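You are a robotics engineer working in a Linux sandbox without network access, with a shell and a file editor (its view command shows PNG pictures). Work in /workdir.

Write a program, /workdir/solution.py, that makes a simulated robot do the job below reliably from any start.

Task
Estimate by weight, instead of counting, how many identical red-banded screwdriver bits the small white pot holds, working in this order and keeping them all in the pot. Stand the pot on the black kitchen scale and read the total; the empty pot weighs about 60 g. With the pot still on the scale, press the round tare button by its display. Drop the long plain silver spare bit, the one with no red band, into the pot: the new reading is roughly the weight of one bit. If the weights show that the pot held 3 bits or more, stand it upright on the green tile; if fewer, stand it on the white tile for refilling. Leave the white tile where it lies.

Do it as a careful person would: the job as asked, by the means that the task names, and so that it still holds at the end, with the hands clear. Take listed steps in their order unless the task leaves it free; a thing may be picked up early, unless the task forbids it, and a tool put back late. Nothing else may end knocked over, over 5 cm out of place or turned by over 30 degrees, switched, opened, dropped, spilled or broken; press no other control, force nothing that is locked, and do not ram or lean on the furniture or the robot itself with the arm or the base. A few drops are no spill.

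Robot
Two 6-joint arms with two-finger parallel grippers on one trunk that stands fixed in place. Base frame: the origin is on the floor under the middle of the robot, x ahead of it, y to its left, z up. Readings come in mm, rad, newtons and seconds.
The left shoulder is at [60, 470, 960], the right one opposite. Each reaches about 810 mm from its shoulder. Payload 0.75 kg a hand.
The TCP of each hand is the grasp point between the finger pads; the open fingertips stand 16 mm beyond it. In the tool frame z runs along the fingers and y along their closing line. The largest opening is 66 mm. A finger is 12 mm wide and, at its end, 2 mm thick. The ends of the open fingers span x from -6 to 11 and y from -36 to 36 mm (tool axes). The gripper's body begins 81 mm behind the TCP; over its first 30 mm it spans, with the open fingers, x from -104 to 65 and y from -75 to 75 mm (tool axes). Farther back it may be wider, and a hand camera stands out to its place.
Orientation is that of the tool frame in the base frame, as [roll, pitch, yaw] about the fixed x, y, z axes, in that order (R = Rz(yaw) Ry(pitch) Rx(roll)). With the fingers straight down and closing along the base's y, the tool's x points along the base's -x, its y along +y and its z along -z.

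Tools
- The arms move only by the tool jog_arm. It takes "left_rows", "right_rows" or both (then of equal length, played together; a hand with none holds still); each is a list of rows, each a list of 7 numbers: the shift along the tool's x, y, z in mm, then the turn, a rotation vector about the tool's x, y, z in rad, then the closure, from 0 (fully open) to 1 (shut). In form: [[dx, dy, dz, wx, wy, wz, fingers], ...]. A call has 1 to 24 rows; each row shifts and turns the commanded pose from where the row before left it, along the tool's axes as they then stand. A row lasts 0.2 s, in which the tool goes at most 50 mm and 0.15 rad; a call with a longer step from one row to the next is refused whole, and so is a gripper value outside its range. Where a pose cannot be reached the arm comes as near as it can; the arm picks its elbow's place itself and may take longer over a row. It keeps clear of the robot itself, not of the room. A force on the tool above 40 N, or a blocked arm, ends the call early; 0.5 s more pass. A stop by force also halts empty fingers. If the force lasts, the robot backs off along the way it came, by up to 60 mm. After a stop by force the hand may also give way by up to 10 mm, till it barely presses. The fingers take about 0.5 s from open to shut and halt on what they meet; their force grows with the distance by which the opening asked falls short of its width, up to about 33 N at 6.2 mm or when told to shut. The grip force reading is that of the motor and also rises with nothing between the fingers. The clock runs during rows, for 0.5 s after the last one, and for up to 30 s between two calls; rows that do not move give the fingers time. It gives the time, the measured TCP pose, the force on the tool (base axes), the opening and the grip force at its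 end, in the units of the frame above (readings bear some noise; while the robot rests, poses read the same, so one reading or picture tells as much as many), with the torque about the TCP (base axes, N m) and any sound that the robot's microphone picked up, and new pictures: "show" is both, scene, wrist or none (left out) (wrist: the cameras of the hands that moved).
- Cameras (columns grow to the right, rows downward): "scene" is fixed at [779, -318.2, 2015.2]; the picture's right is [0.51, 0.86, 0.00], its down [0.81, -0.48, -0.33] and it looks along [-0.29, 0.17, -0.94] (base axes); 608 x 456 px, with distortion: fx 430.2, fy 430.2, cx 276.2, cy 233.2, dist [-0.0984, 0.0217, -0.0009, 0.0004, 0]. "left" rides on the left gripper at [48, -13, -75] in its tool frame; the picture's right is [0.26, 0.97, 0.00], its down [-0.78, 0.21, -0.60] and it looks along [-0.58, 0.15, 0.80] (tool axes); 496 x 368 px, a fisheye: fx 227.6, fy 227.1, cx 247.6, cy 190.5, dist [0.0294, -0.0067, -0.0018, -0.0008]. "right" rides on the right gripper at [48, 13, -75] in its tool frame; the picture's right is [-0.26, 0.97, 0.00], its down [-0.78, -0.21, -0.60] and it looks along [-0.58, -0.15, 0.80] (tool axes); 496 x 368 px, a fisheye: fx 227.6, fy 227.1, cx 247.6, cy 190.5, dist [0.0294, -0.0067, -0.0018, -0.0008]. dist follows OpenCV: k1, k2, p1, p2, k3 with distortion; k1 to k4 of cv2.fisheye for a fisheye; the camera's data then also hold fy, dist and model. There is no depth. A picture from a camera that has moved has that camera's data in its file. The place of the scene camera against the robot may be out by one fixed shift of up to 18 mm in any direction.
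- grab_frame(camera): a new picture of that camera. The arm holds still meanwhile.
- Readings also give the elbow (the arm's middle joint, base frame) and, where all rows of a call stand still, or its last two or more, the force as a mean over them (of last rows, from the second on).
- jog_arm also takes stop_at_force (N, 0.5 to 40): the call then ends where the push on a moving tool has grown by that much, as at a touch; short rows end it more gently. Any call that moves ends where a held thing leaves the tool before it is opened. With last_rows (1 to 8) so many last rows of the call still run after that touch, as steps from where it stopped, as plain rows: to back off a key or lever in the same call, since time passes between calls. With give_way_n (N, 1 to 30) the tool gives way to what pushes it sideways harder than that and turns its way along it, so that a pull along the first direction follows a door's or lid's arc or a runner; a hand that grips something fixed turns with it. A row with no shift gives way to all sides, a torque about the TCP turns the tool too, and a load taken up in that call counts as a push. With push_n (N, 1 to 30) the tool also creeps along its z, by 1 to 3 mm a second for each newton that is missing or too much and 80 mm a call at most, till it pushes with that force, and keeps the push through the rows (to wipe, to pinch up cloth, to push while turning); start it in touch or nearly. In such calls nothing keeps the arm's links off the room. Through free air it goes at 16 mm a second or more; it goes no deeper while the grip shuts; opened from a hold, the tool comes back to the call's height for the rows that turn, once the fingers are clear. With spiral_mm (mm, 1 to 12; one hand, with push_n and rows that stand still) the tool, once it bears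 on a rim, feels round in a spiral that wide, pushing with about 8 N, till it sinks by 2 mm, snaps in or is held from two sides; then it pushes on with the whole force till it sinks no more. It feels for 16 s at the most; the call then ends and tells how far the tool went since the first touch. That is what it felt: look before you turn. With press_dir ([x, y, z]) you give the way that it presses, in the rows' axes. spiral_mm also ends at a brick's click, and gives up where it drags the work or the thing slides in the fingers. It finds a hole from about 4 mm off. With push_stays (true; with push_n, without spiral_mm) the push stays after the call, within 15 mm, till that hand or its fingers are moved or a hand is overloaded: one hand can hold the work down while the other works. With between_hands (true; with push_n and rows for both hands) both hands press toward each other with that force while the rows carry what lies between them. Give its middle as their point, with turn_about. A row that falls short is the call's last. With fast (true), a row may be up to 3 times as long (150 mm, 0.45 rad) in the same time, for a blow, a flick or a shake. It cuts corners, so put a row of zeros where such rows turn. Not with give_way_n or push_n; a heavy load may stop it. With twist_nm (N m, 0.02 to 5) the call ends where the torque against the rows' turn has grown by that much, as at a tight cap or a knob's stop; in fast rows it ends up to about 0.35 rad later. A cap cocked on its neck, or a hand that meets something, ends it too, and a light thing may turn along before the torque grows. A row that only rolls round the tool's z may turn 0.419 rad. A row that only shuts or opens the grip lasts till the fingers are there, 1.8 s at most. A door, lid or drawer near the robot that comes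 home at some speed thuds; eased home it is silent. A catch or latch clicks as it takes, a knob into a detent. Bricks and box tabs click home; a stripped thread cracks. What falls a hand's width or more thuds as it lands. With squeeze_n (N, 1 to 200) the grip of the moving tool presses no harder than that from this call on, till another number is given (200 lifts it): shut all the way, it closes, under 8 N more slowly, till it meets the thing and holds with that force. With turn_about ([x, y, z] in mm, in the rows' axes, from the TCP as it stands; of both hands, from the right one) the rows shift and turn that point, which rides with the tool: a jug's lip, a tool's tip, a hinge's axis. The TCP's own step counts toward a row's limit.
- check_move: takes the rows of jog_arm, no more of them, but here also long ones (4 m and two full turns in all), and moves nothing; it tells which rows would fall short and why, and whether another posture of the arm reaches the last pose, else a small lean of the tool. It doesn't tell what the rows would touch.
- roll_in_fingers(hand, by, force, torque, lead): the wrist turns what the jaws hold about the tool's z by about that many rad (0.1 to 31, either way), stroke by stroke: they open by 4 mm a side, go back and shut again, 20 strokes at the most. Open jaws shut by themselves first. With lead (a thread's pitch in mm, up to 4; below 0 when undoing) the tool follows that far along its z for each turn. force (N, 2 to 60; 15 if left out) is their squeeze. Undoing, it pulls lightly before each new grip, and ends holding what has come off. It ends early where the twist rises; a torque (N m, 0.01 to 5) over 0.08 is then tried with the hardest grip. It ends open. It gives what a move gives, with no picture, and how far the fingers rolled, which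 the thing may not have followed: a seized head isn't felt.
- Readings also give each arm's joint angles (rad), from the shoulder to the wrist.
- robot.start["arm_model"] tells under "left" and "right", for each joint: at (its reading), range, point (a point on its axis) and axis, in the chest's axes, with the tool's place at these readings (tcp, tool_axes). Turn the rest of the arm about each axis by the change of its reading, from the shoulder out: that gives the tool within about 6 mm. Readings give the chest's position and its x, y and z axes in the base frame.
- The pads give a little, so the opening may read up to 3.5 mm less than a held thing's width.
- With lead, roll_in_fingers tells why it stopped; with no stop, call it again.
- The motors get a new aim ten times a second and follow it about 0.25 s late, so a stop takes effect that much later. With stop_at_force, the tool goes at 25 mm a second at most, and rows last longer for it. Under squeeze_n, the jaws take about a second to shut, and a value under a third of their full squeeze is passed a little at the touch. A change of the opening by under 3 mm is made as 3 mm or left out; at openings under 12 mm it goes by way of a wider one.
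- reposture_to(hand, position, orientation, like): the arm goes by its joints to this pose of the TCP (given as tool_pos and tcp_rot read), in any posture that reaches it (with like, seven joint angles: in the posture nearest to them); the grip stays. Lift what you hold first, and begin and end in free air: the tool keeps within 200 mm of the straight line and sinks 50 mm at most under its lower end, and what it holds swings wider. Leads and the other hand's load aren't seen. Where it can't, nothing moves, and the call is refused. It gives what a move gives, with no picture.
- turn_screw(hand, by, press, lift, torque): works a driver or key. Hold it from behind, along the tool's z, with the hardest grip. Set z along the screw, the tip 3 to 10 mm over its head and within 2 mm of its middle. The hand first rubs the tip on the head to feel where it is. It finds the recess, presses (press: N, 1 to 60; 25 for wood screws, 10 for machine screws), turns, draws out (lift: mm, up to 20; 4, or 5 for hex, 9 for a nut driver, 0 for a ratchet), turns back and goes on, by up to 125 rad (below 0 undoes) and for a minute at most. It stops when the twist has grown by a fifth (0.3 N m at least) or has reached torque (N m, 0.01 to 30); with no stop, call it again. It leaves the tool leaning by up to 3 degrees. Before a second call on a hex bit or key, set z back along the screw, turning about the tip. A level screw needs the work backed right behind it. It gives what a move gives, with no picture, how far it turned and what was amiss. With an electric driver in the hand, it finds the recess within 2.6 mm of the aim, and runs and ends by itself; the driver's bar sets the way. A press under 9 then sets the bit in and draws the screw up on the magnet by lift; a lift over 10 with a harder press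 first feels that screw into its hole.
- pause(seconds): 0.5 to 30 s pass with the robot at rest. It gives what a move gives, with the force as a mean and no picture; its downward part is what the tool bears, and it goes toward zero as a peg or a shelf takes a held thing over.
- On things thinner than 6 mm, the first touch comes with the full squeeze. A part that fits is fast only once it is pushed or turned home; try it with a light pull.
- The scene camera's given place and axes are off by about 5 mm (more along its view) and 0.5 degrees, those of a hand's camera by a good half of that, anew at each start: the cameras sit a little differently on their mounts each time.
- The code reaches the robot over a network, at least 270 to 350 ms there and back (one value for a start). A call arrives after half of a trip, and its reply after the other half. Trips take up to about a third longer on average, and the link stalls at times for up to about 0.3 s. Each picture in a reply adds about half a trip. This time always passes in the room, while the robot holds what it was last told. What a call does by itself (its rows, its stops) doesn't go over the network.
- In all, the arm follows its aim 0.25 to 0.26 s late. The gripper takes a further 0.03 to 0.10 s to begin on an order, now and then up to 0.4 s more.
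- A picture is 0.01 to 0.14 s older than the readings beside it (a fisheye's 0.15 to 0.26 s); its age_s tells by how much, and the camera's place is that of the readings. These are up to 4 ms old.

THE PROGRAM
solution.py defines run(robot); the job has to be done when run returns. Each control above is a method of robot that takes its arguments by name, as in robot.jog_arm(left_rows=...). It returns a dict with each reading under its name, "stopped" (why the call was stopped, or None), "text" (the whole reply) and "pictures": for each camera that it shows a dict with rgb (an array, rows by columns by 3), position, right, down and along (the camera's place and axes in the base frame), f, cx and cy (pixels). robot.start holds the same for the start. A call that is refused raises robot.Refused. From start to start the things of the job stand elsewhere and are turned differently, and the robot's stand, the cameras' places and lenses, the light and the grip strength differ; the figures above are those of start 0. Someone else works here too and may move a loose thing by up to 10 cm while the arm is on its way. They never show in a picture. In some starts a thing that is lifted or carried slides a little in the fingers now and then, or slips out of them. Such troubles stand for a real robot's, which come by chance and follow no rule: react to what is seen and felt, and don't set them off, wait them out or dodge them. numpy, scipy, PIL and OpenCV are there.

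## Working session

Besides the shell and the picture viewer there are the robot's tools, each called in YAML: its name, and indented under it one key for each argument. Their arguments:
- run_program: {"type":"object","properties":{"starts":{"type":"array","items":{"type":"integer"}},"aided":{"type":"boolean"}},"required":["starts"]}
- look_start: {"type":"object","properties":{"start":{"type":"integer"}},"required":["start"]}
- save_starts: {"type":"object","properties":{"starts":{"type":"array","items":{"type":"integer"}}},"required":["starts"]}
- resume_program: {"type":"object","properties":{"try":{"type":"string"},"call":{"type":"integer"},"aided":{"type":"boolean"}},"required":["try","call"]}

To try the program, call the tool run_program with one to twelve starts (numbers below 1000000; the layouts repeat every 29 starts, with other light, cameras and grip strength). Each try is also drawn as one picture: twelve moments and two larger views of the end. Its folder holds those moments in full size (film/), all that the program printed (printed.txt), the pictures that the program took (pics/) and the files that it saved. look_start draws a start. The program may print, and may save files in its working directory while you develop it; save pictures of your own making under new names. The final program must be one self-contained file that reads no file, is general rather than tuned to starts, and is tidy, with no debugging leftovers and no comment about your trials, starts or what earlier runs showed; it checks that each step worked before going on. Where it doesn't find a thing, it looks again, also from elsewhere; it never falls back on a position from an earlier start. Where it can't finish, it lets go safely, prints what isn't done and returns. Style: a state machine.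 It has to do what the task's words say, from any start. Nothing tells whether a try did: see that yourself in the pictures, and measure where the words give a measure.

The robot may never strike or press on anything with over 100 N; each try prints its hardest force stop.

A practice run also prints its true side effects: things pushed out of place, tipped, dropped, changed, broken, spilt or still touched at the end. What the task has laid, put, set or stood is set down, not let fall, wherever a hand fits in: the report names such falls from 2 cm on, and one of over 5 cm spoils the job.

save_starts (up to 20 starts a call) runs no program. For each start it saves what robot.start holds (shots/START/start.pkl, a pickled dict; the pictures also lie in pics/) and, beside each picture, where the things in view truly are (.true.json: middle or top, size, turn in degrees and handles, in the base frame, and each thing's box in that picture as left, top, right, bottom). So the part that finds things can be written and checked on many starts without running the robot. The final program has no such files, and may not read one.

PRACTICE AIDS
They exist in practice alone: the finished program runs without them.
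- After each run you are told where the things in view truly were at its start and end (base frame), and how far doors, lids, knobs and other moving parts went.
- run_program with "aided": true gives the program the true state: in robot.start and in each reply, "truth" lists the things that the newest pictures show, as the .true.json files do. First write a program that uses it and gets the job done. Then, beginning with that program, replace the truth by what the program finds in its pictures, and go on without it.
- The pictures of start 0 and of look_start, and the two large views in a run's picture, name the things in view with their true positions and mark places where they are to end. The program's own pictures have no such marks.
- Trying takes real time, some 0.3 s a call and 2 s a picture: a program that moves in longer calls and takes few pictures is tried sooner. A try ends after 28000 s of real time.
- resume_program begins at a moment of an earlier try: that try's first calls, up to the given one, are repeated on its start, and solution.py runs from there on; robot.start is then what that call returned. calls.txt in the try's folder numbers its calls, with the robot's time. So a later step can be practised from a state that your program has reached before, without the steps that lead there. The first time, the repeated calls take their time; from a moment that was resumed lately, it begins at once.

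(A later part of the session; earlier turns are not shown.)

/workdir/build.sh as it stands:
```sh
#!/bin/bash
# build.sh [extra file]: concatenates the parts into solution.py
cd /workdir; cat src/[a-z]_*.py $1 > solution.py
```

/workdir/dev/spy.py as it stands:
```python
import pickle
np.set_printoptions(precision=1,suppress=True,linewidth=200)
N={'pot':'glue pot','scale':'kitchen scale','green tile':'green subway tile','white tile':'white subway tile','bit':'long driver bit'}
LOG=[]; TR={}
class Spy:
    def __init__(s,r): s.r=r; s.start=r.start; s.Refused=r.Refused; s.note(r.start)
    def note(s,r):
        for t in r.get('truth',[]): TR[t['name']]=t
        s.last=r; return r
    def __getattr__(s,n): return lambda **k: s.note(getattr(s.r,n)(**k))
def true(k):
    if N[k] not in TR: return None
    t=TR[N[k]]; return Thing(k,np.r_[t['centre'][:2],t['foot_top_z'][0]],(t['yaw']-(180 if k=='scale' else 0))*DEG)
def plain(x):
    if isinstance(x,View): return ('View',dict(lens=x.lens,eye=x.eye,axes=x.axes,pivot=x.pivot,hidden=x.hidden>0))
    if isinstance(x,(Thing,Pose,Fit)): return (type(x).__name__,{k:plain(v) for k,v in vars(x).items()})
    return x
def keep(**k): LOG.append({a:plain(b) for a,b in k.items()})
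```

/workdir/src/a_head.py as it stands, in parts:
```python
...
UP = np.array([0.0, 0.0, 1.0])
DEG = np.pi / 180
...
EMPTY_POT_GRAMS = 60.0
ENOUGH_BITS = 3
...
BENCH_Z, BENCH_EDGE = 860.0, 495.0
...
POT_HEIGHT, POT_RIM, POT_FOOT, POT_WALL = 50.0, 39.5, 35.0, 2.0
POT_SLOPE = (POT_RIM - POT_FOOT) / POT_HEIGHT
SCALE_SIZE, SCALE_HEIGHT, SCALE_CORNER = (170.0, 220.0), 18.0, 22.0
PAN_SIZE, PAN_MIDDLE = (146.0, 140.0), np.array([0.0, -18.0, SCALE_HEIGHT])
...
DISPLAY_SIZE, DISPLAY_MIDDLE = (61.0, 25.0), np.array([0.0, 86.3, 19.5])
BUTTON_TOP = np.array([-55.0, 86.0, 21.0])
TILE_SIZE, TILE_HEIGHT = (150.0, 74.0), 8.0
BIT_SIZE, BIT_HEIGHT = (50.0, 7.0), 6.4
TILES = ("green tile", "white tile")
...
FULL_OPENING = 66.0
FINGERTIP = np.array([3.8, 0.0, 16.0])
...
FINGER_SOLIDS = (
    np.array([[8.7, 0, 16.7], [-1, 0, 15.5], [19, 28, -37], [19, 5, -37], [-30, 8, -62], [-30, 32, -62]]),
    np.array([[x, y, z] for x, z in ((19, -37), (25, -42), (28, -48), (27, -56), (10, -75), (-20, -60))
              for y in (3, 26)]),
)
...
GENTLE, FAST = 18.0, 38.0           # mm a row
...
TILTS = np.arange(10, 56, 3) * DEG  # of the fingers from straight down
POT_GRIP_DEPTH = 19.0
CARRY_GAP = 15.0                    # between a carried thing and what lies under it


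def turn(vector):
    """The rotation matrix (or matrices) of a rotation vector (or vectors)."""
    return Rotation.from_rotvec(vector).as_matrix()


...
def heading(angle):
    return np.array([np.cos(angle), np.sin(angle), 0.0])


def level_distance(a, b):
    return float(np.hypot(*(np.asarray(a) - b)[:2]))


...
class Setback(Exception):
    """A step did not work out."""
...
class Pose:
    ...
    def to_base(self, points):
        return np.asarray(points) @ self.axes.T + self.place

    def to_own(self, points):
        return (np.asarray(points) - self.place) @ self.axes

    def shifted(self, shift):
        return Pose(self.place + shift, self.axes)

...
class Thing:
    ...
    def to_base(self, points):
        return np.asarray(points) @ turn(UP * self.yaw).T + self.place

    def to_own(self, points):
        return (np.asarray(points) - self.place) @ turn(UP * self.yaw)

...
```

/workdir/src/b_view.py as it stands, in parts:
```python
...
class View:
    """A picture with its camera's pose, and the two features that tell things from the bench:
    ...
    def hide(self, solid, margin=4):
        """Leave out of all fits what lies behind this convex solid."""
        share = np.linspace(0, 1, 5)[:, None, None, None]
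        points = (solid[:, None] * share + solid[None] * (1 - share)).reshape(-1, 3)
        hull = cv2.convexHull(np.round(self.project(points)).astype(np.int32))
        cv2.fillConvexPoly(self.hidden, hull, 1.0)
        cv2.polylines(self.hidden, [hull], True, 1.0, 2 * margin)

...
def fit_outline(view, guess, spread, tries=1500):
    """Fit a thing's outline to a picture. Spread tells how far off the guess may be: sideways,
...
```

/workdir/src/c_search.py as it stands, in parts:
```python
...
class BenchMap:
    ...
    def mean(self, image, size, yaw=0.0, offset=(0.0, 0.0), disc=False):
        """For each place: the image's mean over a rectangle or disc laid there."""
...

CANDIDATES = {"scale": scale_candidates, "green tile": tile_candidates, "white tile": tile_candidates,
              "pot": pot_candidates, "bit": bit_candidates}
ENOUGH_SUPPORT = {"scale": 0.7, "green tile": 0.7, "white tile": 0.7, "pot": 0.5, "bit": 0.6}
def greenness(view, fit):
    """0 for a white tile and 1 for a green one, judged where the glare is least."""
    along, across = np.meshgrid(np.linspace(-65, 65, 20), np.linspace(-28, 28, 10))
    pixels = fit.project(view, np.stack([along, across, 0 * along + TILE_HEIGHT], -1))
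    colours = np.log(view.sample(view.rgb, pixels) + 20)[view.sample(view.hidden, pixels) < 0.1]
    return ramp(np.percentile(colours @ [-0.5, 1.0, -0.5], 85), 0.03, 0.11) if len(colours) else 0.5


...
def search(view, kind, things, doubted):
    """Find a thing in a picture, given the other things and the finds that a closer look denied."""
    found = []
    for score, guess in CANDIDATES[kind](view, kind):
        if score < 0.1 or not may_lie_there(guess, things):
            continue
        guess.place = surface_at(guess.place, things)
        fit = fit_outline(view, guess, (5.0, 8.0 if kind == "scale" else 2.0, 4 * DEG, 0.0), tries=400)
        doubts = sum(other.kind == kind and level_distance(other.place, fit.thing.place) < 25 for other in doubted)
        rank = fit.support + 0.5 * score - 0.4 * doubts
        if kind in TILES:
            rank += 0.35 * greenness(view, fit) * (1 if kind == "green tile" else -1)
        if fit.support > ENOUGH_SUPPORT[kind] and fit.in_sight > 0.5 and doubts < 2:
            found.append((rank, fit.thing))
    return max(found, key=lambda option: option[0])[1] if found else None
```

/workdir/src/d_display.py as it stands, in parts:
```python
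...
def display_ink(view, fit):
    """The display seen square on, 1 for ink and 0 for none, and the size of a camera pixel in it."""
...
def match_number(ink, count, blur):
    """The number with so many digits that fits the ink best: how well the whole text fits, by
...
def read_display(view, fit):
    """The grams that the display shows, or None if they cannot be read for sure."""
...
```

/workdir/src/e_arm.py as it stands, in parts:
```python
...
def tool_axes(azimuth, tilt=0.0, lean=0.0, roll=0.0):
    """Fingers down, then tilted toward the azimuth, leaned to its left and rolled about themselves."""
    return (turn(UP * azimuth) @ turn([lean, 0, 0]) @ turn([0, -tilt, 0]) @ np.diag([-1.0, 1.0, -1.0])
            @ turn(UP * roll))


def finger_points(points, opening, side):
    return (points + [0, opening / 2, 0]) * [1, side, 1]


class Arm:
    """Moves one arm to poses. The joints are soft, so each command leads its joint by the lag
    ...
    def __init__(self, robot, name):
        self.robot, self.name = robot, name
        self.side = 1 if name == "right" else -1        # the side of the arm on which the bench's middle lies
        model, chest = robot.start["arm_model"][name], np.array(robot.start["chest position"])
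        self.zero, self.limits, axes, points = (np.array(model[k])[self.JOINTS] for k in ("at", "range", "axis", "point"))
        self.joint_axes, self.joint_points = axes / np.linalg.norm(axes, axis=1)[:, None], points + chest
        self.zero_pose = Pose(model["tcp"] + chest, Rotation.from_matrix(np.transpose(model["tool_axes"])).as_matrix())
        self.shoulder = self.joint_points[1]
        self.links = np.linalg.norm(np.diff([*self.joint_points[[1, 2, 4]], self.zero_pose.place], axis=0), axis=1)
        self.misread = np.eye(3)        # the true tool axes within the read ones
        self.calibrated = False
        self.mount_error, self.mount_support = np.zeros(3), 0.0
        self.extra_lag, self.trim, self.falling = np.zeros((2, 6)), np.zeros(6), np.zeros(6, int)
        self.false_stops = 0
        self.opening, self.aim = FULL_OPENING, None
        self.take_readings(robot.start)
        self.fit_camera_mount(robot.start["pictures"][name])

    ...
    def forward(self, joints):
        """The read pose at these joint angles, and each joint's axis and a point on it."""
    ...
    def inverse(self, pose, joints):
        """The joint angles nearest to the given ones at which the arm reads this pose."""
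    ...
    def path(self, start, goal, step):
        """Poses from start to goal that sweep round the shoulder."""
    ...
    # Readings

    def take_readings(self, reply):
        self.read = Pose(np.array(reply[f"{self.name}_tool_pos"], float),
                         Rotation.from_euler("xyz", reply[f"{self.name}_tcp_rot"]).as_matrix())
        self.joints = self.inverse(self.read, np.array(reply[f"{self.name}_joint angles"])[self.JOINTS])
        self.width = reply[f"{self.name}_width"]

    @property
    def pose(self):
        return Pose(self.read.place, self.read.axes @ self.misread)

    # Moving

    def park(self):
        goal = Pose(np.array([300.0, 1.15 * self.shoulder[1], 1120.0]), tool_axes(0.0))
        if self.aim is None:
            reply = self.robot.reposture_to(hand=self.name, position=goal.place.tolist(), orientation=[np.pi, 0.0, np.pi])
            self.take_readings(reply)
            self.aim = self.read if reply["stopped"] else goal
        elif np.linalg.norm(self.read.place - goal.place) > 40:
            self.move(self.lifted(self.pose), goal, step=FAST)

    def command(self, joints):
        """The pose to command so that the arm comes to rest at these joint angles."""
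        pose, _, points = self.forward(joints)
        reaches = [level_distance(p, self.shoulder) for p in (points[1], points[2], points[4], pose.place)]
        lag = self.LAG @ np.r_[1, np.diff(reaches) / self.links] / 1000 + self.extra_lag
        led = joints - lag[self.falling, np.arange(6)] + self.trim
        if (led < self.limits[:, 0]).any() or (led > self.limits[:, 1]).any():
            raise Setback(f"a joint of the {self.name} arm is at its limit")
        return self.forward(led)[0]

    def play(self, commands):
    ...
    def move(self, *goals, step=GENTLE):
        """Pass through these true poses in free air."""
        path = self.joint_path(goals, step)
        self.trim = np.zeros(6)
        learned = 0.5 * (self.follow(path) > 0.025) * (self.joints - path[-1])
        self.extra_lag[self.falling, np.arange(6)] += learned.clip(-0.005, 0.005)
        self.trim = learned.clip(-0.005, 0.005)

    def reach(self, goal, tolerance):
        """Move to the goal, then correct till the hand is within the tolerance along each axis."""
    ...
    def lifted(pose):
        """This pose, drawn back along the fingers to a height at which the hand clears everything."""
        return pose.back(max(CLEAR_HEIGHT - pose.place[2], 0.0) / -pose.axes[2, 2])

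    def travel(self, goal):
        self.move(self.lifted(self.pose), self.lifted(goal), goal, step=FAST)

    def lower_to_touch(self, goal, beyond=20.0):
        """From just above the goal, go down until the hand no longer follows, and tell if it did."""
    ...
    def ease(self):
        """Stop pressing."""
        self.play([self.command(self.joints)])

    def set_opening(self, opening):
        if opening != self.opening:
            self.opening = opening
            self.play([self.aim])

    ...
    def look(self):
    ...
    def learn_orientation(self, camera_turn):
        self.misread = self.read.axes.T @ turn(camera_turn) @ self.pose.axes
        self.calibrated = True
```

```bash
cd /workdir; sed -i 's/(5.0, 8.0 if kind == "scale" else 2.0, 4 \* DEG, 0.0)/(5.0, 2.0, 4 * DEG, 0.0)/' src/c_search.py
cat > src/f_plan.py <<'E'


# ---------------------------------------------------------------------------------------------
# Choosing poses and routes

def effort(arm, pose):
    """How hard a pose is: far tilted fingers and a straight elbow both count against it."""
    slack, tilt = arm.slack(pose), np.arccos(np.clip(-pose.axes[2, 2], -1, 1))
    return (tilt / (10 * DEG)) ** 2 + (max(45 - slack, 0) / 10) ** 2 if slack > 5 else np.inf


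def cheapest(options, purpose):
    """The choice of least cost among (cost, choice) pairs."""
    cost, choice = min(options, key=lambda option: option[0], default=(np.inf, None))
    if cost == np.inf:
        raise Setback(f"there is no way to {purpose}")
    return choice


def pointing(axes, point, in_hand=FINGERTIP):
    """The pose with these axes that brings a point of the hand to a point of the room."""
    return Pose(point - axes @ in_hand, axes)


def hand_points(opening):
    """Points on the parts of the hand that are the first to meet anything."""
    share = np.linspace(0, 1, 24)[:, None, None]
    edges = (FINGER_SOLIDS[0][[0, 0, 1, 1]] * (1 - share) + FINGER_SOLIDS[0][2:] * share).reshape(-1, 3)
    finger = np.vstack([edges, FINGER_SOLIDS[1]])
    body = [[x, y, -81] for x in np.linspace(-104, 65, 12) for y in np.linspace(-75, 75, 11)]
    return np.vstack([finger_points(finger, opening, 1), finger_points(finger, opening, -1), body])


def wall_gap(pot, points):
    """The least distance of these points from the pot's wall."""
    x, y, z = pot.to_own(points).T
    wall = POT_FOOT + POT_SLOPE * np.minimum(z, POT_HEIGHT) - POT_WALL / 2
    return np.hypot(np.hypot(x, y) - wall, np.maximum(z - POT_HEIGHT, 0)).min() - POT_WALL / 2


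def clears(pot, pose, opening, margin=14.0):
    """Whether the hand keeps off the pot as it comes in along its fingers to this pose."""
    points = hand_points(opening)
    return pot is None or all(wall_gap(pot, pose.back(back).to_base(points)) > margin for back in range(0, 61, 15))


def pot_solid(pot):
    ring = np.array([heading(angle) for angle in np.linspace(0, 2 * np.pi, 12, endpoint=False)])
    return pot.to_base(np.vstack([ring * POT_FOOT, ring * POT_RIM + UP * POT_HEIGHT]))


def looking_poses(arm, point, distance, swing, pot):
    """Poses from which the hand's camera sees the point clear of the fingers, with their cost."""
    for tilt, farther in product(TILTS, (0.0, 20.0, 40.0)):
        pose = pointing(tool_axes(arm.bearing(point) + swing, tilt), point, np.array([12.0, 0.0, distance + farther]))
        cost = effort(arm, pose) + farther / 4
        if cost < np.inf and clears(pot, pose, FULL_OPENING):
            yield cost, pose


def wall_grip(arm, place, tilt):
    """The pose that pinches the side wall of a pot standing at this place."""
    azimuth = arm.bearing(place) + arm.side * 15 * DEG
    along_wall = POT_GRIP_DEPTH * np.tan(tilt) / 2
    radius = POT_RIM - POT_SLOPE * POT_GRIP_DEPTH - POT_WALL / 2 - along_wall ** 2 / (2 * POT_RIM)
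    tip = (place + along_wall * heading(azimuth) + arm.side * radius * heading(azimuth + np.pi / 2)
           + (POT_HEIGHT - POT_GRIP_DEPTH) * UP)
    return pointing(tool_axes(azimuth, tilt, -arm.side * POT_SLOPE), tip)


def carrying_tilt(arm, places):
    """The tilt of the one grip that best holds the pot over all these places."""
    return cheapest(((max(effort(arm, wall_grip(arm, np.r_[place[:2], CARRY_HEIGHT], tilt)) for place in places), tilt)
                     for tilt in TILTS), "carry the pot")


def bit_grip(arm, bit, pot):
    """The pose that takes the lying bit across its middle."""
    bearing, options = arm.bearing(bit.place), []
    along = bearing + (bit.yaw - bearing + np.pi / 2) % np.pi - np.pi / 2
    for tilt, lean in product(np.r_[0.0, TILTS[::2]], np.arange(-25, 26, 5) * DEG):
        pose = pointing(tool_axes(along, tilt, lean), bit.place)
        if clears(pot, pose, BIT_OPENING, 4.0):
            options.append((effort(arm, pose.back(25)) + effort(arm, pose) + (lean / (5 * DEG)) ** 2, pose))
    return cheapest(options, "take the bit")


def drop_pose(arm, pot, ends):
    """The pose that holds the bit, whose ends are given in the tool frame, low in the pot."""
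    options = []
    for tilt, height in product(TILTS[TILTS > 30 * DEG], np.arange(24.0, 47.0, 2.0)):
        pose = pointing(tool_axes(arm.bearing(pot.place), tilt), pot.place, ends.mean(0))
        pose = pose.shifted(UP * (pot.place[2] + height - pose.to_base(ends)[:, 2].min()))
        if wall_gap(pot, pose.to_base(np.vstack([hand_points(BIT_OPENING), ends]))) > 6:
            options.append((effort(arm, pose.shifted(UP * (POT_HEIGHT + 10 - height))) + height, pose))
    return cheapest(options, "reach into the pot")


def strain(arm, places):
    """How near the limit of its reach an arm is when it works on a pot at these places."""
    return np.exp((np.linalg.norm((places - arm.shoulder)[..., :2], axis=-1) - 735) / 14)


def route(arms, start, goal, spots):
    """The cost of bringing the pot to the goal, the arm that takes it first, and the spot where
    that arm leaves it for the other one (None if it goes all the way)."""
    options = [(1 + max(strain(arm, start), strain(arm, goal)), arm, None) for arm in arms]
    for first, second in (arms, arms[::-1]):
        costs = (2 + np.maximum(strain(first, start), strain(first, spots))
                 + np.maximum(strain(second, spots), strain(second, goal)))
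        options.append((costs.min(), first, spots[costs.argmin()]))
    return min(options, key=lambda option: option[0])


def pan_spots(scale):
    """Places where the pot stands well within the scale's pan."""
    steps = np.linspace(-1, 1, 7)
    return scale.to_base([PAN_MIDDLE + [30 * x, 27 * y, 0] for x, y in product(steps, steps) if x * x + y * y < 1.5])


def free_spots(things):
    """Places on the bench near the scale, or on its pan, where the pot can wait for the other arm."""
    x, y = np.meshgrid(np.arange(BENCH_EDGE + POT_FOOT + 12, 660, 6), np.arange(-240, 240, 6))
    spots = np.stack([x.ravel(), y.ravel(), np.full(x.size, BENCH_Z)], 1)
    gaps = [thing.distance(spots) for kind, thing in things.items() if kind != "pot"]
    return np.vstack([spots[np.min(gaps, axis=0) > POT_FOOT + 12], pan_spots(things["scale"])])
E
cat > src/g_job.py <<'E'


# ---------------------------------------------------------------------------------------------
# The job

class State(Enum):
    STAND_ON_SCALE = "stand the pot on the scale"
    READ_TOTAL = "read the total weight"
    TARE = "tare the scale"
    ADD_SPARE_BIT = "drop the spare bit into the pot"
    READ_ONE_BIT = "read the weight of one bit"
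    STAND_ON_TILE = "stand the pot on its tile"
    DONE = "done"


class Job:
    """Each state does one step, checks it and names the next state. After a setback the hands let
    go and draw back, the things are looked for anew, and the step is tried again."""

    ATTEMPTS = 7
    # How far off a guess may be: sideways, in height, in yaw and in the turn of the camera.
    ROUGH, NEAR = (10.0, 5.0, 3 * DEG, 1.2 * DEG), (4.0, 3.0, 2 * DEG, 1.0 * DEG)
    IN_HAND, UNCALIBRATED = (4.0, 4.0, 0.0, 5 * DEG), (12.0, 6.0, 0.7 * DEG, 4 * DEG)

    def __init__(self, robot):
        self.robot = robot
        self.arms = Arm(robot, "right"), Arm(robot, "left")
        self.things, self.doubted = {}, []
        self.scene_error = None         # how far the scene camera's places are off from the hands'
        self.total = self.one_bit = None
        self.bit_in_pot = False
        self.state, self.setbacks = State.STAND_ON_SCALE, Counter()

    def run(self):
        steps = {State.STAND_ON_SCALE: self.stand_on_scale, State.READ_TOTAL: self.read_total,
                 State.TARE: self.tare, State.ADD_SPARE_BIT: self.add_spare_bit,
                 State.READ_ONE_BIT: self.read_one_bit, State.STAND_ON_TILE: self.stand_on_tile}
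        while self.state is not State.DONE and self.setbacks[self.state] < self.ATTEMPTS:
            try:
                if not self.things:
                    self.survey()
                if self.state is not State.STAND_ON_TILE and not self.pot_on_pan():
                    self.state = State.STAND_ON_SCALE
                self.state = steps[self.state]()
            except (Setback, self.robot.Refused) as trouble:
                print(f"Setback while trying to {self.state.value}: {trouble}.")
                self.setbacks[self.state] += 1
                self.things = {}
                self.draw_back()
        self.draw_back()
        if self.state is State.DONE:
            print("Done.")
        else:
            left = list(State)[list(State).index(self.state):-1]
            print(f"Not done: {'; '.join(state.value for state in left)}.")

    # The states

    def stand_on_scale(self):
        if not self.pot_on_pan():
            self.take_over(self.nearest_arm(self.find("pot").place))
            self.move_pot("scale", self.weighing_point())
            if not self.pot_on_pan():
                raise Setback("the pot is not on the pan")
        if self.total is None:
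            return State.READ_TOTAL
        return State.READ_ONE_BIT if self.bit_in_pot else State.TARE

    def read_total(self):
        grams = self.read_scale()
        if grams < 0.7 * EMPTY_POT_GRAMS:
            raise Setback(f"the scale shows only {grams} g")
        self.total = grams
        print(f"The pot with its bits weighs {grams} g.")
        return State.TARE

    def tare(self):
        self.press_button()
        grams = self.read_scale()
        if grams > 1:
            raise Setback(f"the scale still shows {grams} g")
        return State.ADD_SPARE_BIT

    def add_spare_bit(self):
        try:
            bit = self.find("bit")
        except Setback:
            # A bit that slipped from the fingers may have landed in the pot.
            if self.read_scale() < 2:
                raise
        else:
            arm = self.nearest_arm(bit.place)
            self.take_over(arm)
            self.drop_bit(arm, self.grip_bit(arm))
        self.bit_in_pot = True
        return State.READ_ONE_BIT

    def read_one_bit(self):
        grams = self.read_scale()
        if grams < 2:
            self.bit_in_pot, self.state = False, State.ADD_SPARE_BIT
            raise Setback("the scale shows no bit in the pot")
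        self.one_bit = grams
        print(f"One bit weighs {grams} g, so the pot held about {self.bits_held()} bits.")
        return State.STAND_ON_TILE

    def stand_on_tile(self):
        tile = "green tile" if self.bits_held() >= ENOUGH_BITS else "white tile"
        self.move_pot(tile, TILE_HEIGHT * UP)
        along, across, _ = np.abs(self.things[tile].to_own(self.things["pot"].place))
        if along > 25 or across > 9:
            raise Setback(f"the pot is not in the middle of the {tile}")
        print(f"The pot stands on the {tile}.")
        return State.DONE

    def bits_held(self):
        return round((self.total - EMPTY_POT_GRAMS) / self.one_bit)

    def pot_on_pan(self):
        offset = self.find("scale").to_own(self.find("pot").place) - PAN_MIDDLE
        return (np.abs(offset[:2]) < np.array(PAN_SIZE) / 2 - POT_FOOT + 4).all()

    # The arms

    def nearest_arm(self, place):
        return min(self.arms, key=lambda arm: level_distance(arm.shoulder, place))

    def take_over(self, arm):
        """Give the bench to one arm. At its first turn it learns from the scale how its hand is misread."""
        for other in self.arms:
            if other is not arm:
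                other.park()
        if not arm.calibrated:
            scale = self.find("scale")
            self.look_at(arm, scale.to_base([0.0, 10.0, SCALE_HEIGHT]), 150.0)
            fit = self.refit(arm, "scale", self.UNCALIBRATED)
            arm.learn_orientation(fit.camera_turn)
            if self.scene_error is None:
                self.scene_error = (scale.place - fit.thing.place) * [1, 1, 0]
                for thing in self.things.values():
                    thing.place = thing.place - self.scene_error * (thing.kind != "scale")

    def draw_back(self):
        for arm in self.arms:
            for _ in range(3):
                try:
                    arm.park()
                    break
                except (Setback, self.robot.Refused) as trouble:
                    print(f"Setback while drawing back: {trouble}.")

    # Finding things

    def survey(self):
        """Look for all things with the scene camera."""
        for arm in self.arms:
            arm.park()
        view = View(self.robot.grab_frame(camera="scene")["pictures"]["scene"])
        if self.scene_error is not None:
            view.eye = view.pivot = view.eye - self.scene_error
        for kind in CANDIDATES:
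            self.search_in(view, kind)

    def search_in(self, view, kind):
        if "pot" in self.things:
            view.hide(pot_solid(self.things["pot"]))
        thing = search(view, kind, self.things, self.doubted)
        if thing:
            self.things[kind] = thing

    def find(self, kind):
        """Where a thing is. If it has not been seen, the hands' cameras sweep the bench for it."""
        stations = [(560, -330), (580, -520), (640, -180), (580, 30), (600, 220), (600, 400), (700, -400)]
        for x, y in stations[::-1] if kind == "green tile" else stations:
            if kind in self.things:
                break
            point = np.array([x, y, BENCH_Z], float)
            arm = self.nearest_arm(point)
            if kind == "scale":
                self.draw_back()
            else:
                self.take_over(arm)
            self.look_at(arm, point, 190.0)
            self.search_in(arm.look(), kind)
        if kind not in self.things:
            raise Setback(f"the {kind} is nowhere to be seen")
        return self.things[kind]

    def look_at(self, arm, point, distance):
        """Point the hand's camera at a place, from another side after each setback."""
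        swing = (0, 18, -18)[self.setbacks[self.state] % 3] * DEG
        arm.opening = FULL_OPENING
        arm.travel(cheapest(looking_poses(arm, point, distance, swing, self.things.get("pot")), "look there"))

    def fit_thing(self, view, kind, spread):
        if kind != "pot" and "pot" in self.things:
            view.hide(pot_solid(self.things["pot"]))
        return fit_outline(view, self.things[kind], spread)

    def refit(self, arm, kind, spread):
        """Find a thing's exact place in the hand's camera."""
        view = arm.look()
        fit = self.fit_thing(view, kind, spread)
        wrong_colour = kind in TILES and (greenness(view, fit) > 0.35) != (kind == "green tile")
        if fit.support < ENOUGH_SUPPORT[kind] or fit.in_sight < 0.2 or wrong_colour:
            self.doubted.append(self.things[kind])
            raise Setback(f"the {kind} is not where it was expected")
        self.things[kind] = fit.thing
        return fit

    # The scale

    def weighing_point(self):
        """The point of the pan from which the arms best manage all that follows."""
        scale, pot, spots = self.things["scale"], self.things["pot"], free_spots(self.things)
        bit_arm = self.nearest_arm(self.things.get("bit", pot).place)
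        tiles = [self.things[kind].place for kind in TILES if kind in self.things]

        def cost(spot):
            return (route(self.arms, pot.place, spot, spots)[0] + strain(bit_arm, spot)
                    + sum(route(self.arms, spot, tile, spots)[0] for tile in tiles)
                    + 0.3 * (level_distance(spot, scale.to_base(PAN_MIDDLE)) / 30) ** 2)

        return scale.to_own(min(pan_spots(scale), key=cost))

    def read_scale(self):
        """Read the display from one side after another till two readings agree."""
        readings = []
        display = self.find("scale").to_base(DISPLAY_MIDDLE)
        for arm in sorted(self.arms, key=lambda arm: level_distance(arm.shoulder, display)):
            for swing, distance in ((0, 70), (22, 80), (-22, 80), (0, 115), (35, 110), (-35, 110)):
                poses = list(looking_poses(arm, display, distance, swing * DEG, self.things.get("pot")))
                if not poses:
                    continue
                self.take_over(arm)
                arm.opening = FULL_OPENING
                arm.travel(cheapest(poses, "see the display"))
                view = arm.look()
                fit = self.fit_thing(view, "scale", self.ROUGH)
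                if fit.support < 0.4:
                    raise Setback("the scale is not where it was expected")
                grams = read_display(view, fit)
                if grams is not None:
                    if any(abs(grams - earlier) <= 1 for earlier in readings):
                        return grams
                    readings.append(grams)
        raise Setback("the display cannot be read")

    def press_button(self):
        button, pot, options = self.things["scale"].to_base(BUTTON_TOP), self.things["pot"], []
        for arm, tilt, swing in product(self.arms, TILTS, np.array([0, 15, -15]) * DEG):
            pose = pointing(tool_axes(arm.bearing(button) + swing, tilt), button)
            cost = effort(arm, pose.shifted(20 * UP)) + 4 * abs(swing) + 4 * arm.parked
            if cost < np.inf and clears(pot, pose, 0.0, 10.0) and clears(pot, pose.back(60), FULL_OPENING):
                options.append((cost, (arm, pose)))
        arm, pose = cheapest(options, "press the tare button")
        self.take_over(arm)
        arm.opening = FULL_OPENING
        arm.travel(pose.back(60))
        pose = pointing(pose.axes, self.refit(arm, "scale", self.NEAR).thing.to_base(BUTTON_TOP))
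        arm.set_opening(0.0)
        arm.move(pose.shifted(22 * UP))
        arm.reach(pose.shifted(9 * UP), (2.0, 2.0, 5.0))
        touched = arm.lower_to_touch(pose)
        arm.move(pose.shifted(20 * UP), pose.back(60))
        if not touched:
            raise Setback("the fingers did not meet the button")

    # The bit

    def grip_bit(self, arm):
        """Take the bit. Returns where its ends are in the tool frame."""
        def grip():
            return bit_grip(arm, self.things["bit"], self.things["pot"])

        arm.opening = FULL_OPENING
        arm.travel(grip().back(85))
        self.refit(arm, "bit", (10.0, 3.0, 6 * DEG, 0.5 * DEG))
        arm.opening = BIT_OPENING
        for back in (45, 14):
            arm.reach(grip().back(back), (2.0, 2.0, 5.0))
            self.refit(arm, "bit", (3.0, 2.0, 3 * DEG, 0.3 * DEG))
        pose = grip()
        arm.reach(pose.shifted(9 * UP), (2.5, 2.5, 6.0))
        if not arm.lower_to_touch(pose):
            raise Setback("the fingers did not meet the bench")
        arm.ease()
        arm.set_opening(0.0)
        middle = arm.pose.to_base(FINGERTIP) + BIT_HEIGHT / 2 * UP
        ends = arm.pose.to_own(middle + np.outer([-0.5, 0.5], BIT_SIZE[0] * heading(self.things["bit"].yaw)))
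        if not 2.0 < arm.width < 11.0:
            raise Setback("the fingers missed the bit")
        return ends

    def drop_bit(self, arm, ends):
        def over_pot():
            pose = drop_pose(arm, self.things["pot"], ends)
            rise = self.things["pot"].place[2] + POT_HEIGHT + 10 - pose.to_base(ends)[:, 2].min()
            return pose, pose.shifted(rise * UP)

        def check_held():
            if arm.width < 2.0:
                raise Setback("the bit slipped out of the fingers")

        start, (_, above) = arm.pose.shifted(24 * UP), over_pot()
        way_back = (start.place - above.place) * [1, 1, 0]
        beside = above.shifted(way_back * min(1.0, 70 / np.linalg.norm(way_back)))
        arm.move(start, beside, above)
        check_held()
        self.refit(arm, "pot", self.ROUGH)
        inside, above = over_pot()
        arm.reach(above, (3.0, 3.0, 6.0))
        arm.move(inside)
        check_held()
        arm.set_opening(BIT_OPENING)
        arm.move(above)
        del self.things["bit"]

    # The pot

    def move_pot(self, kind, point):
        """Stand the pot on a point of the scale or of a tile. If no one arm reaches both places,
        the first leaves it on a free spot for the second."""
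        goal = self.find(kind).to_base(point)
        _, arm, spot = route(self.arms, self.find("pot").place, goal, free_spots(self.things))
        if spot is not None:
            self.carry_pot(arm, "scale", self.things["scale"].to_own(spot))
            arm = self.arms[arm is self.arms[0]]
        self.carry_pot(arm, kind, point)

    def carry_pot(self, arm, kind, point):
        """Take the pot to a point given in the frame of the scale or of a tile."""
        self.take_over(arm)
        if kind in TILES:
            self.look_at(arm, self.things[kind].place, 110.0)
            self.refit(arm, kind, self.ROUGH)
        self.grip_pot(arm, self.things[kind].to_base(point))
        origin = self.things["pot"].place
        hold = Pose(arm.pose.to_own(origin), arm.pose.axes.T)
        try:
            hold = self.bring_pot(arm, hold, origin)
            hold = self.bring_pot(arm, hold, self.things[kind].to_base(point))
            fit = self.fit_thing(arm.look(), kind, self.NEAR)
            if fit.in_sight > 0.2 and fit.support < 0.4:
                raise Setback(f"the {kind} has been moved")
            if fit.in_sight > 0.2 and fit.support > 0.8:
                self.things[kind] = fit.thing
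            self.set_pot_down(arm, hold, self.things[kind].to_base(point))
        except Setback:
            if arm.opening == 0 and arm.width > 1.0:
                arm.move(self.holding_pose(arm, hold, np.r_[origin[:2], CARRY_HEIGHT]))
                self.set_pot_down(arm, hold, origin)
            raise
        arm.move(arm.pose.back(50))
        arm.opening = FULL_OPENING
        arm.move(arm.pose.back(45))
        if np.linalg.norm(self.refit(arm, "pot", (5.0, 3.0, 0.0, 3 * DEG)).camera_turn[:2]) > 7 * DEG:
            raise Setback("the pot does not stand upright")
        fit = self.fit_thing(arm.look(), kind, self.NEAR)
        if fit.in_sight > 0.2 and fit.support > 0.7:
            self.things[kind] = fit.thing

    def grip_pot(self, arm, goal):
        def grip():
            place = self.things["pot"].place
            return wall_grip(arm, place, carrying_tilt(arm, (place, goal)))

        arm.opening = FULL_OPENING
        arm.travel(grip().back(90))
        self.refit(arm, "pot", self.ROUGH)
        arm.opening = POT_OPENING
        arm.move(grip().back(48))
        self.refit(arm, "pot", self.NEAR)
        arm.reach(grip(), (3.0, 3.0, 3.0))
        self.refit(arm, "pot", self.NEAR)
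        arm.set_opening(0.0)
        if not 1.0 < arm.width < 14.0:
            raise Setback("the fingers missed the pot's wall")

    @staticmethod
    def holding_pose(arm, hold, place):
        """The hand's pose that has the held pot upright, or as nearly so as can be, at this place."""
        axes = turn(UP * (arm.bearing(place) - arm.bearing(arm.pose.to_base(hold.place)))) @ arm.pose.axes
        righting = np.cross(axes @ hold.axes[:, 2], UP)
        poses = ((share, pointing(turn(share * righting) @ axes, place, hold.place)) for share in np.linspace(0, 1, 6))
        return cheapest(((effort(arm, pose) + 100 * (1 - share) * np.linalg.norm(righting) / (10 * DEG), pose)
                         for share, pose in poses), "bring the pot there")

    def bring_pot(self, arm, hold, place):
        """Bring the held pot over a place. Returns its pose in the tool frame as it is seen there."""
        arm.move(self.holding_pose(arm, hold, np.r_[place[:2], CARRY_HEIGHT]))
        if arm.width < 1.0:
            raise Setback("the pot slipped out of the fingers")
        self.things["pot"].place = arm.pose.to_base(hold.place)
        fit = self.fit_thing(arm.look(), "pot", self.IN_HAND)
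        if fit.support < 0.45:
            return hold
        seen_from = Pose(arm.pose.place, turn(fit.camera_turn) @ arm.pose.axes)
        return Pose(seen_from.to_own(fit.thing.place), seen_from.axes.T)

    def set_pot_down(self, arm, hold, place):
        pose = self.holding_pose(arm, hold, place)
        arm.reach(pose.shifted(9 * UP), (3.0, 3.0, 6.0))
        if arm.width < 1.0:
            raise Setback("the pot slipped out of the fingers")
        if not arm.lower_to_touch(pose):
            raise Setback("the pot did not meet its support")
        arm.ease()
        self.things["pot"].place = arm.pose.to_base(hold.place)
        arm.set_opening(POT_OPENING)


def run(robot):
    Job(robot).run()
E
python - <<'E'
p='/workdir/src/a_head.py'; s=open(p).read()
s=s.replace('''POT_GRIP_DEPTH = 19.0
CARRY_GAP = 15.0                    # between a carried thing and what lies under it
''','''CARRY_HEIGHT = BENCH_Z + SCALE_HEIGHT + 16.0    # of the carried pot's foot
POT_GRIP_DEPTH, POT_OPENING, BIT_OPENING = 19.0, 42.0, 22.0
''')
open(p,'w').write(s)
p='/workdir/src/e_arm.py'; s=open(p).read()
a=s.index("    def park(self):"); b=s.index("    def command(")
s=s[:a]+'''    @property
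    def parked(self):
        return self.aim is not None and np.linalg.norm(self.read.place - self.rest.place) < 40

    def park(self):
        """Let go, and draw back to the side, out of the scene camera's way."""
        if self.aim is None:
            reply = self.robot.reposture_to(hand=self.name, position=self.rest.place.tolist(),
                                            orientation=[np.pi, 0.0, np.pi])
            self.take_readings(reply)
            self.aim = self.read if reply["stopped"] else self.rest
        elif not self.parked:
            self.set_opening(max(self.opening, BIT_OPENING))
            self.move(self.lifted(self.pose))
            self.opening = FULL_OPENING
            self.move(self.rest, step=FAST)

'''+s[b:]
s=s.replace('''        self.misread = np.eye(3) ''','''        self.rest = Pose(self.shoulder + [240.0, -70.0 * self.side, 160.0], tool_axes(0.0))
        self.misread = np.eye(3) ''')
open(p,'w').write(s)
E
cat > dev/wrap.py <<'E'
_run=run
def run(robot):
    robot=Spy(robot); MV=[]
    of=Arm.follow
    def follow(s,path):
        t0=robot.last.get('clock'); r=of(s,path); qc=s.inverse(s.aim,s.joints)
        MV.append(dict(h=s.name,q=s.joints,des=path[-1],qc=qc,fall=s.falling.copy(),run=r,extra=s.extra_lag.copy(),F=robot.last[s.name+'_contact_force'],caller=sys._getframe(1).f_code.co_name))
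        g=s.forward(path[-1])[0].place
        print('      ',s.name[0],sys._getframe(1).f_code.co_name,g,'err',s.read.place-g,'el %.2f'%s.joints[2],'tilt %.0f'%(np.arccos(-s.pose.axes[2,2])/DEG),'F %.0f'%np.linalg.norm(robot.last[s.name+'_contact_force']),'w',s.width)
        return r
    Arm.follow=follow
    op=Arm.play
    def play(s,c):
        r=op(s,c)
        if r: print('STOP',s.name,r,'el %.2f'%s.joints[2],'w',s.width,robot.last[s.name+'_contact_force'])
        snd=[l for l in robot.last['text'].split('\n') if 'sound' in l or 'hear' in l or 'short' in l]
        if snd: print('NOTE',snd)
        return r
    Arm.play=play
    oft=Job.fit_thing
    def ft(s,view,kind,spread):
        f=oft(s,view,kind,spread); g=s.things[kind]; t=true(kind); c=sys._getframe(1); name=c.f_code.co_name
        if name=='refit': name=c.f_back.f_code.co_name
        keep(view=view,guess=g,fit=f,true=t,kind=kind,spread=spread,tag=name,tilt=TR.get(N[kind],{}).get('tilt'))
        print('  FIT',name,kind,'sup %.2f %.2f'%(f.support,f.in_sight),'step',f.thing.place-g.place,'cam',f.camera_turn/DEG,*(('true',f.thing.place-t.place,'tilt',TR[N[kind]].get('tilt')) if t else ()))
        return f
    Job.fit_thing=ft
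    ord_=read_display
    def rd(view,fit):
        ink,px=display_ink(view,fit)
        if ink is not None: print('  OCR %.2f %.2f %d'%max(match_number(ink,c,b*px) for c in(1,2,3) for b in(.5,.9,1.3)))
        else: print('  OCR hidden')
        return ord_(view,fit)
    globals()['read_display']=rd
    osi=Job.search_in
    def si(s,view,kind):
        osi(s,view,kind); t=true(kind); print('  SEARCH',kind,s.things[kind].place if kind in s.things else None,t.place if t else '')
        if kind in('bit','pot'): keep(view=view,kind=kind,tag='search',true=t)
    Job.search_in=si
    try: _run(robot)
    finally: pickle.dump(LOG,open('log.pkl','wb')); pickle.dump(MV,open('mv.pkl','wb')); print('END')
E
cat > devbuild.sh <<'E'
#!/bin/bash
cd /workdir; { echo; echo "import sys"; cat dev/spy.py dev/wrap.py $1; echo; } > /tmp/x.py; ./build.sh /tmp/x.py; python -c "import solution"
E
chmod +x devbuild.sh; ./devbuild.sh
```

```text
(no output)
```

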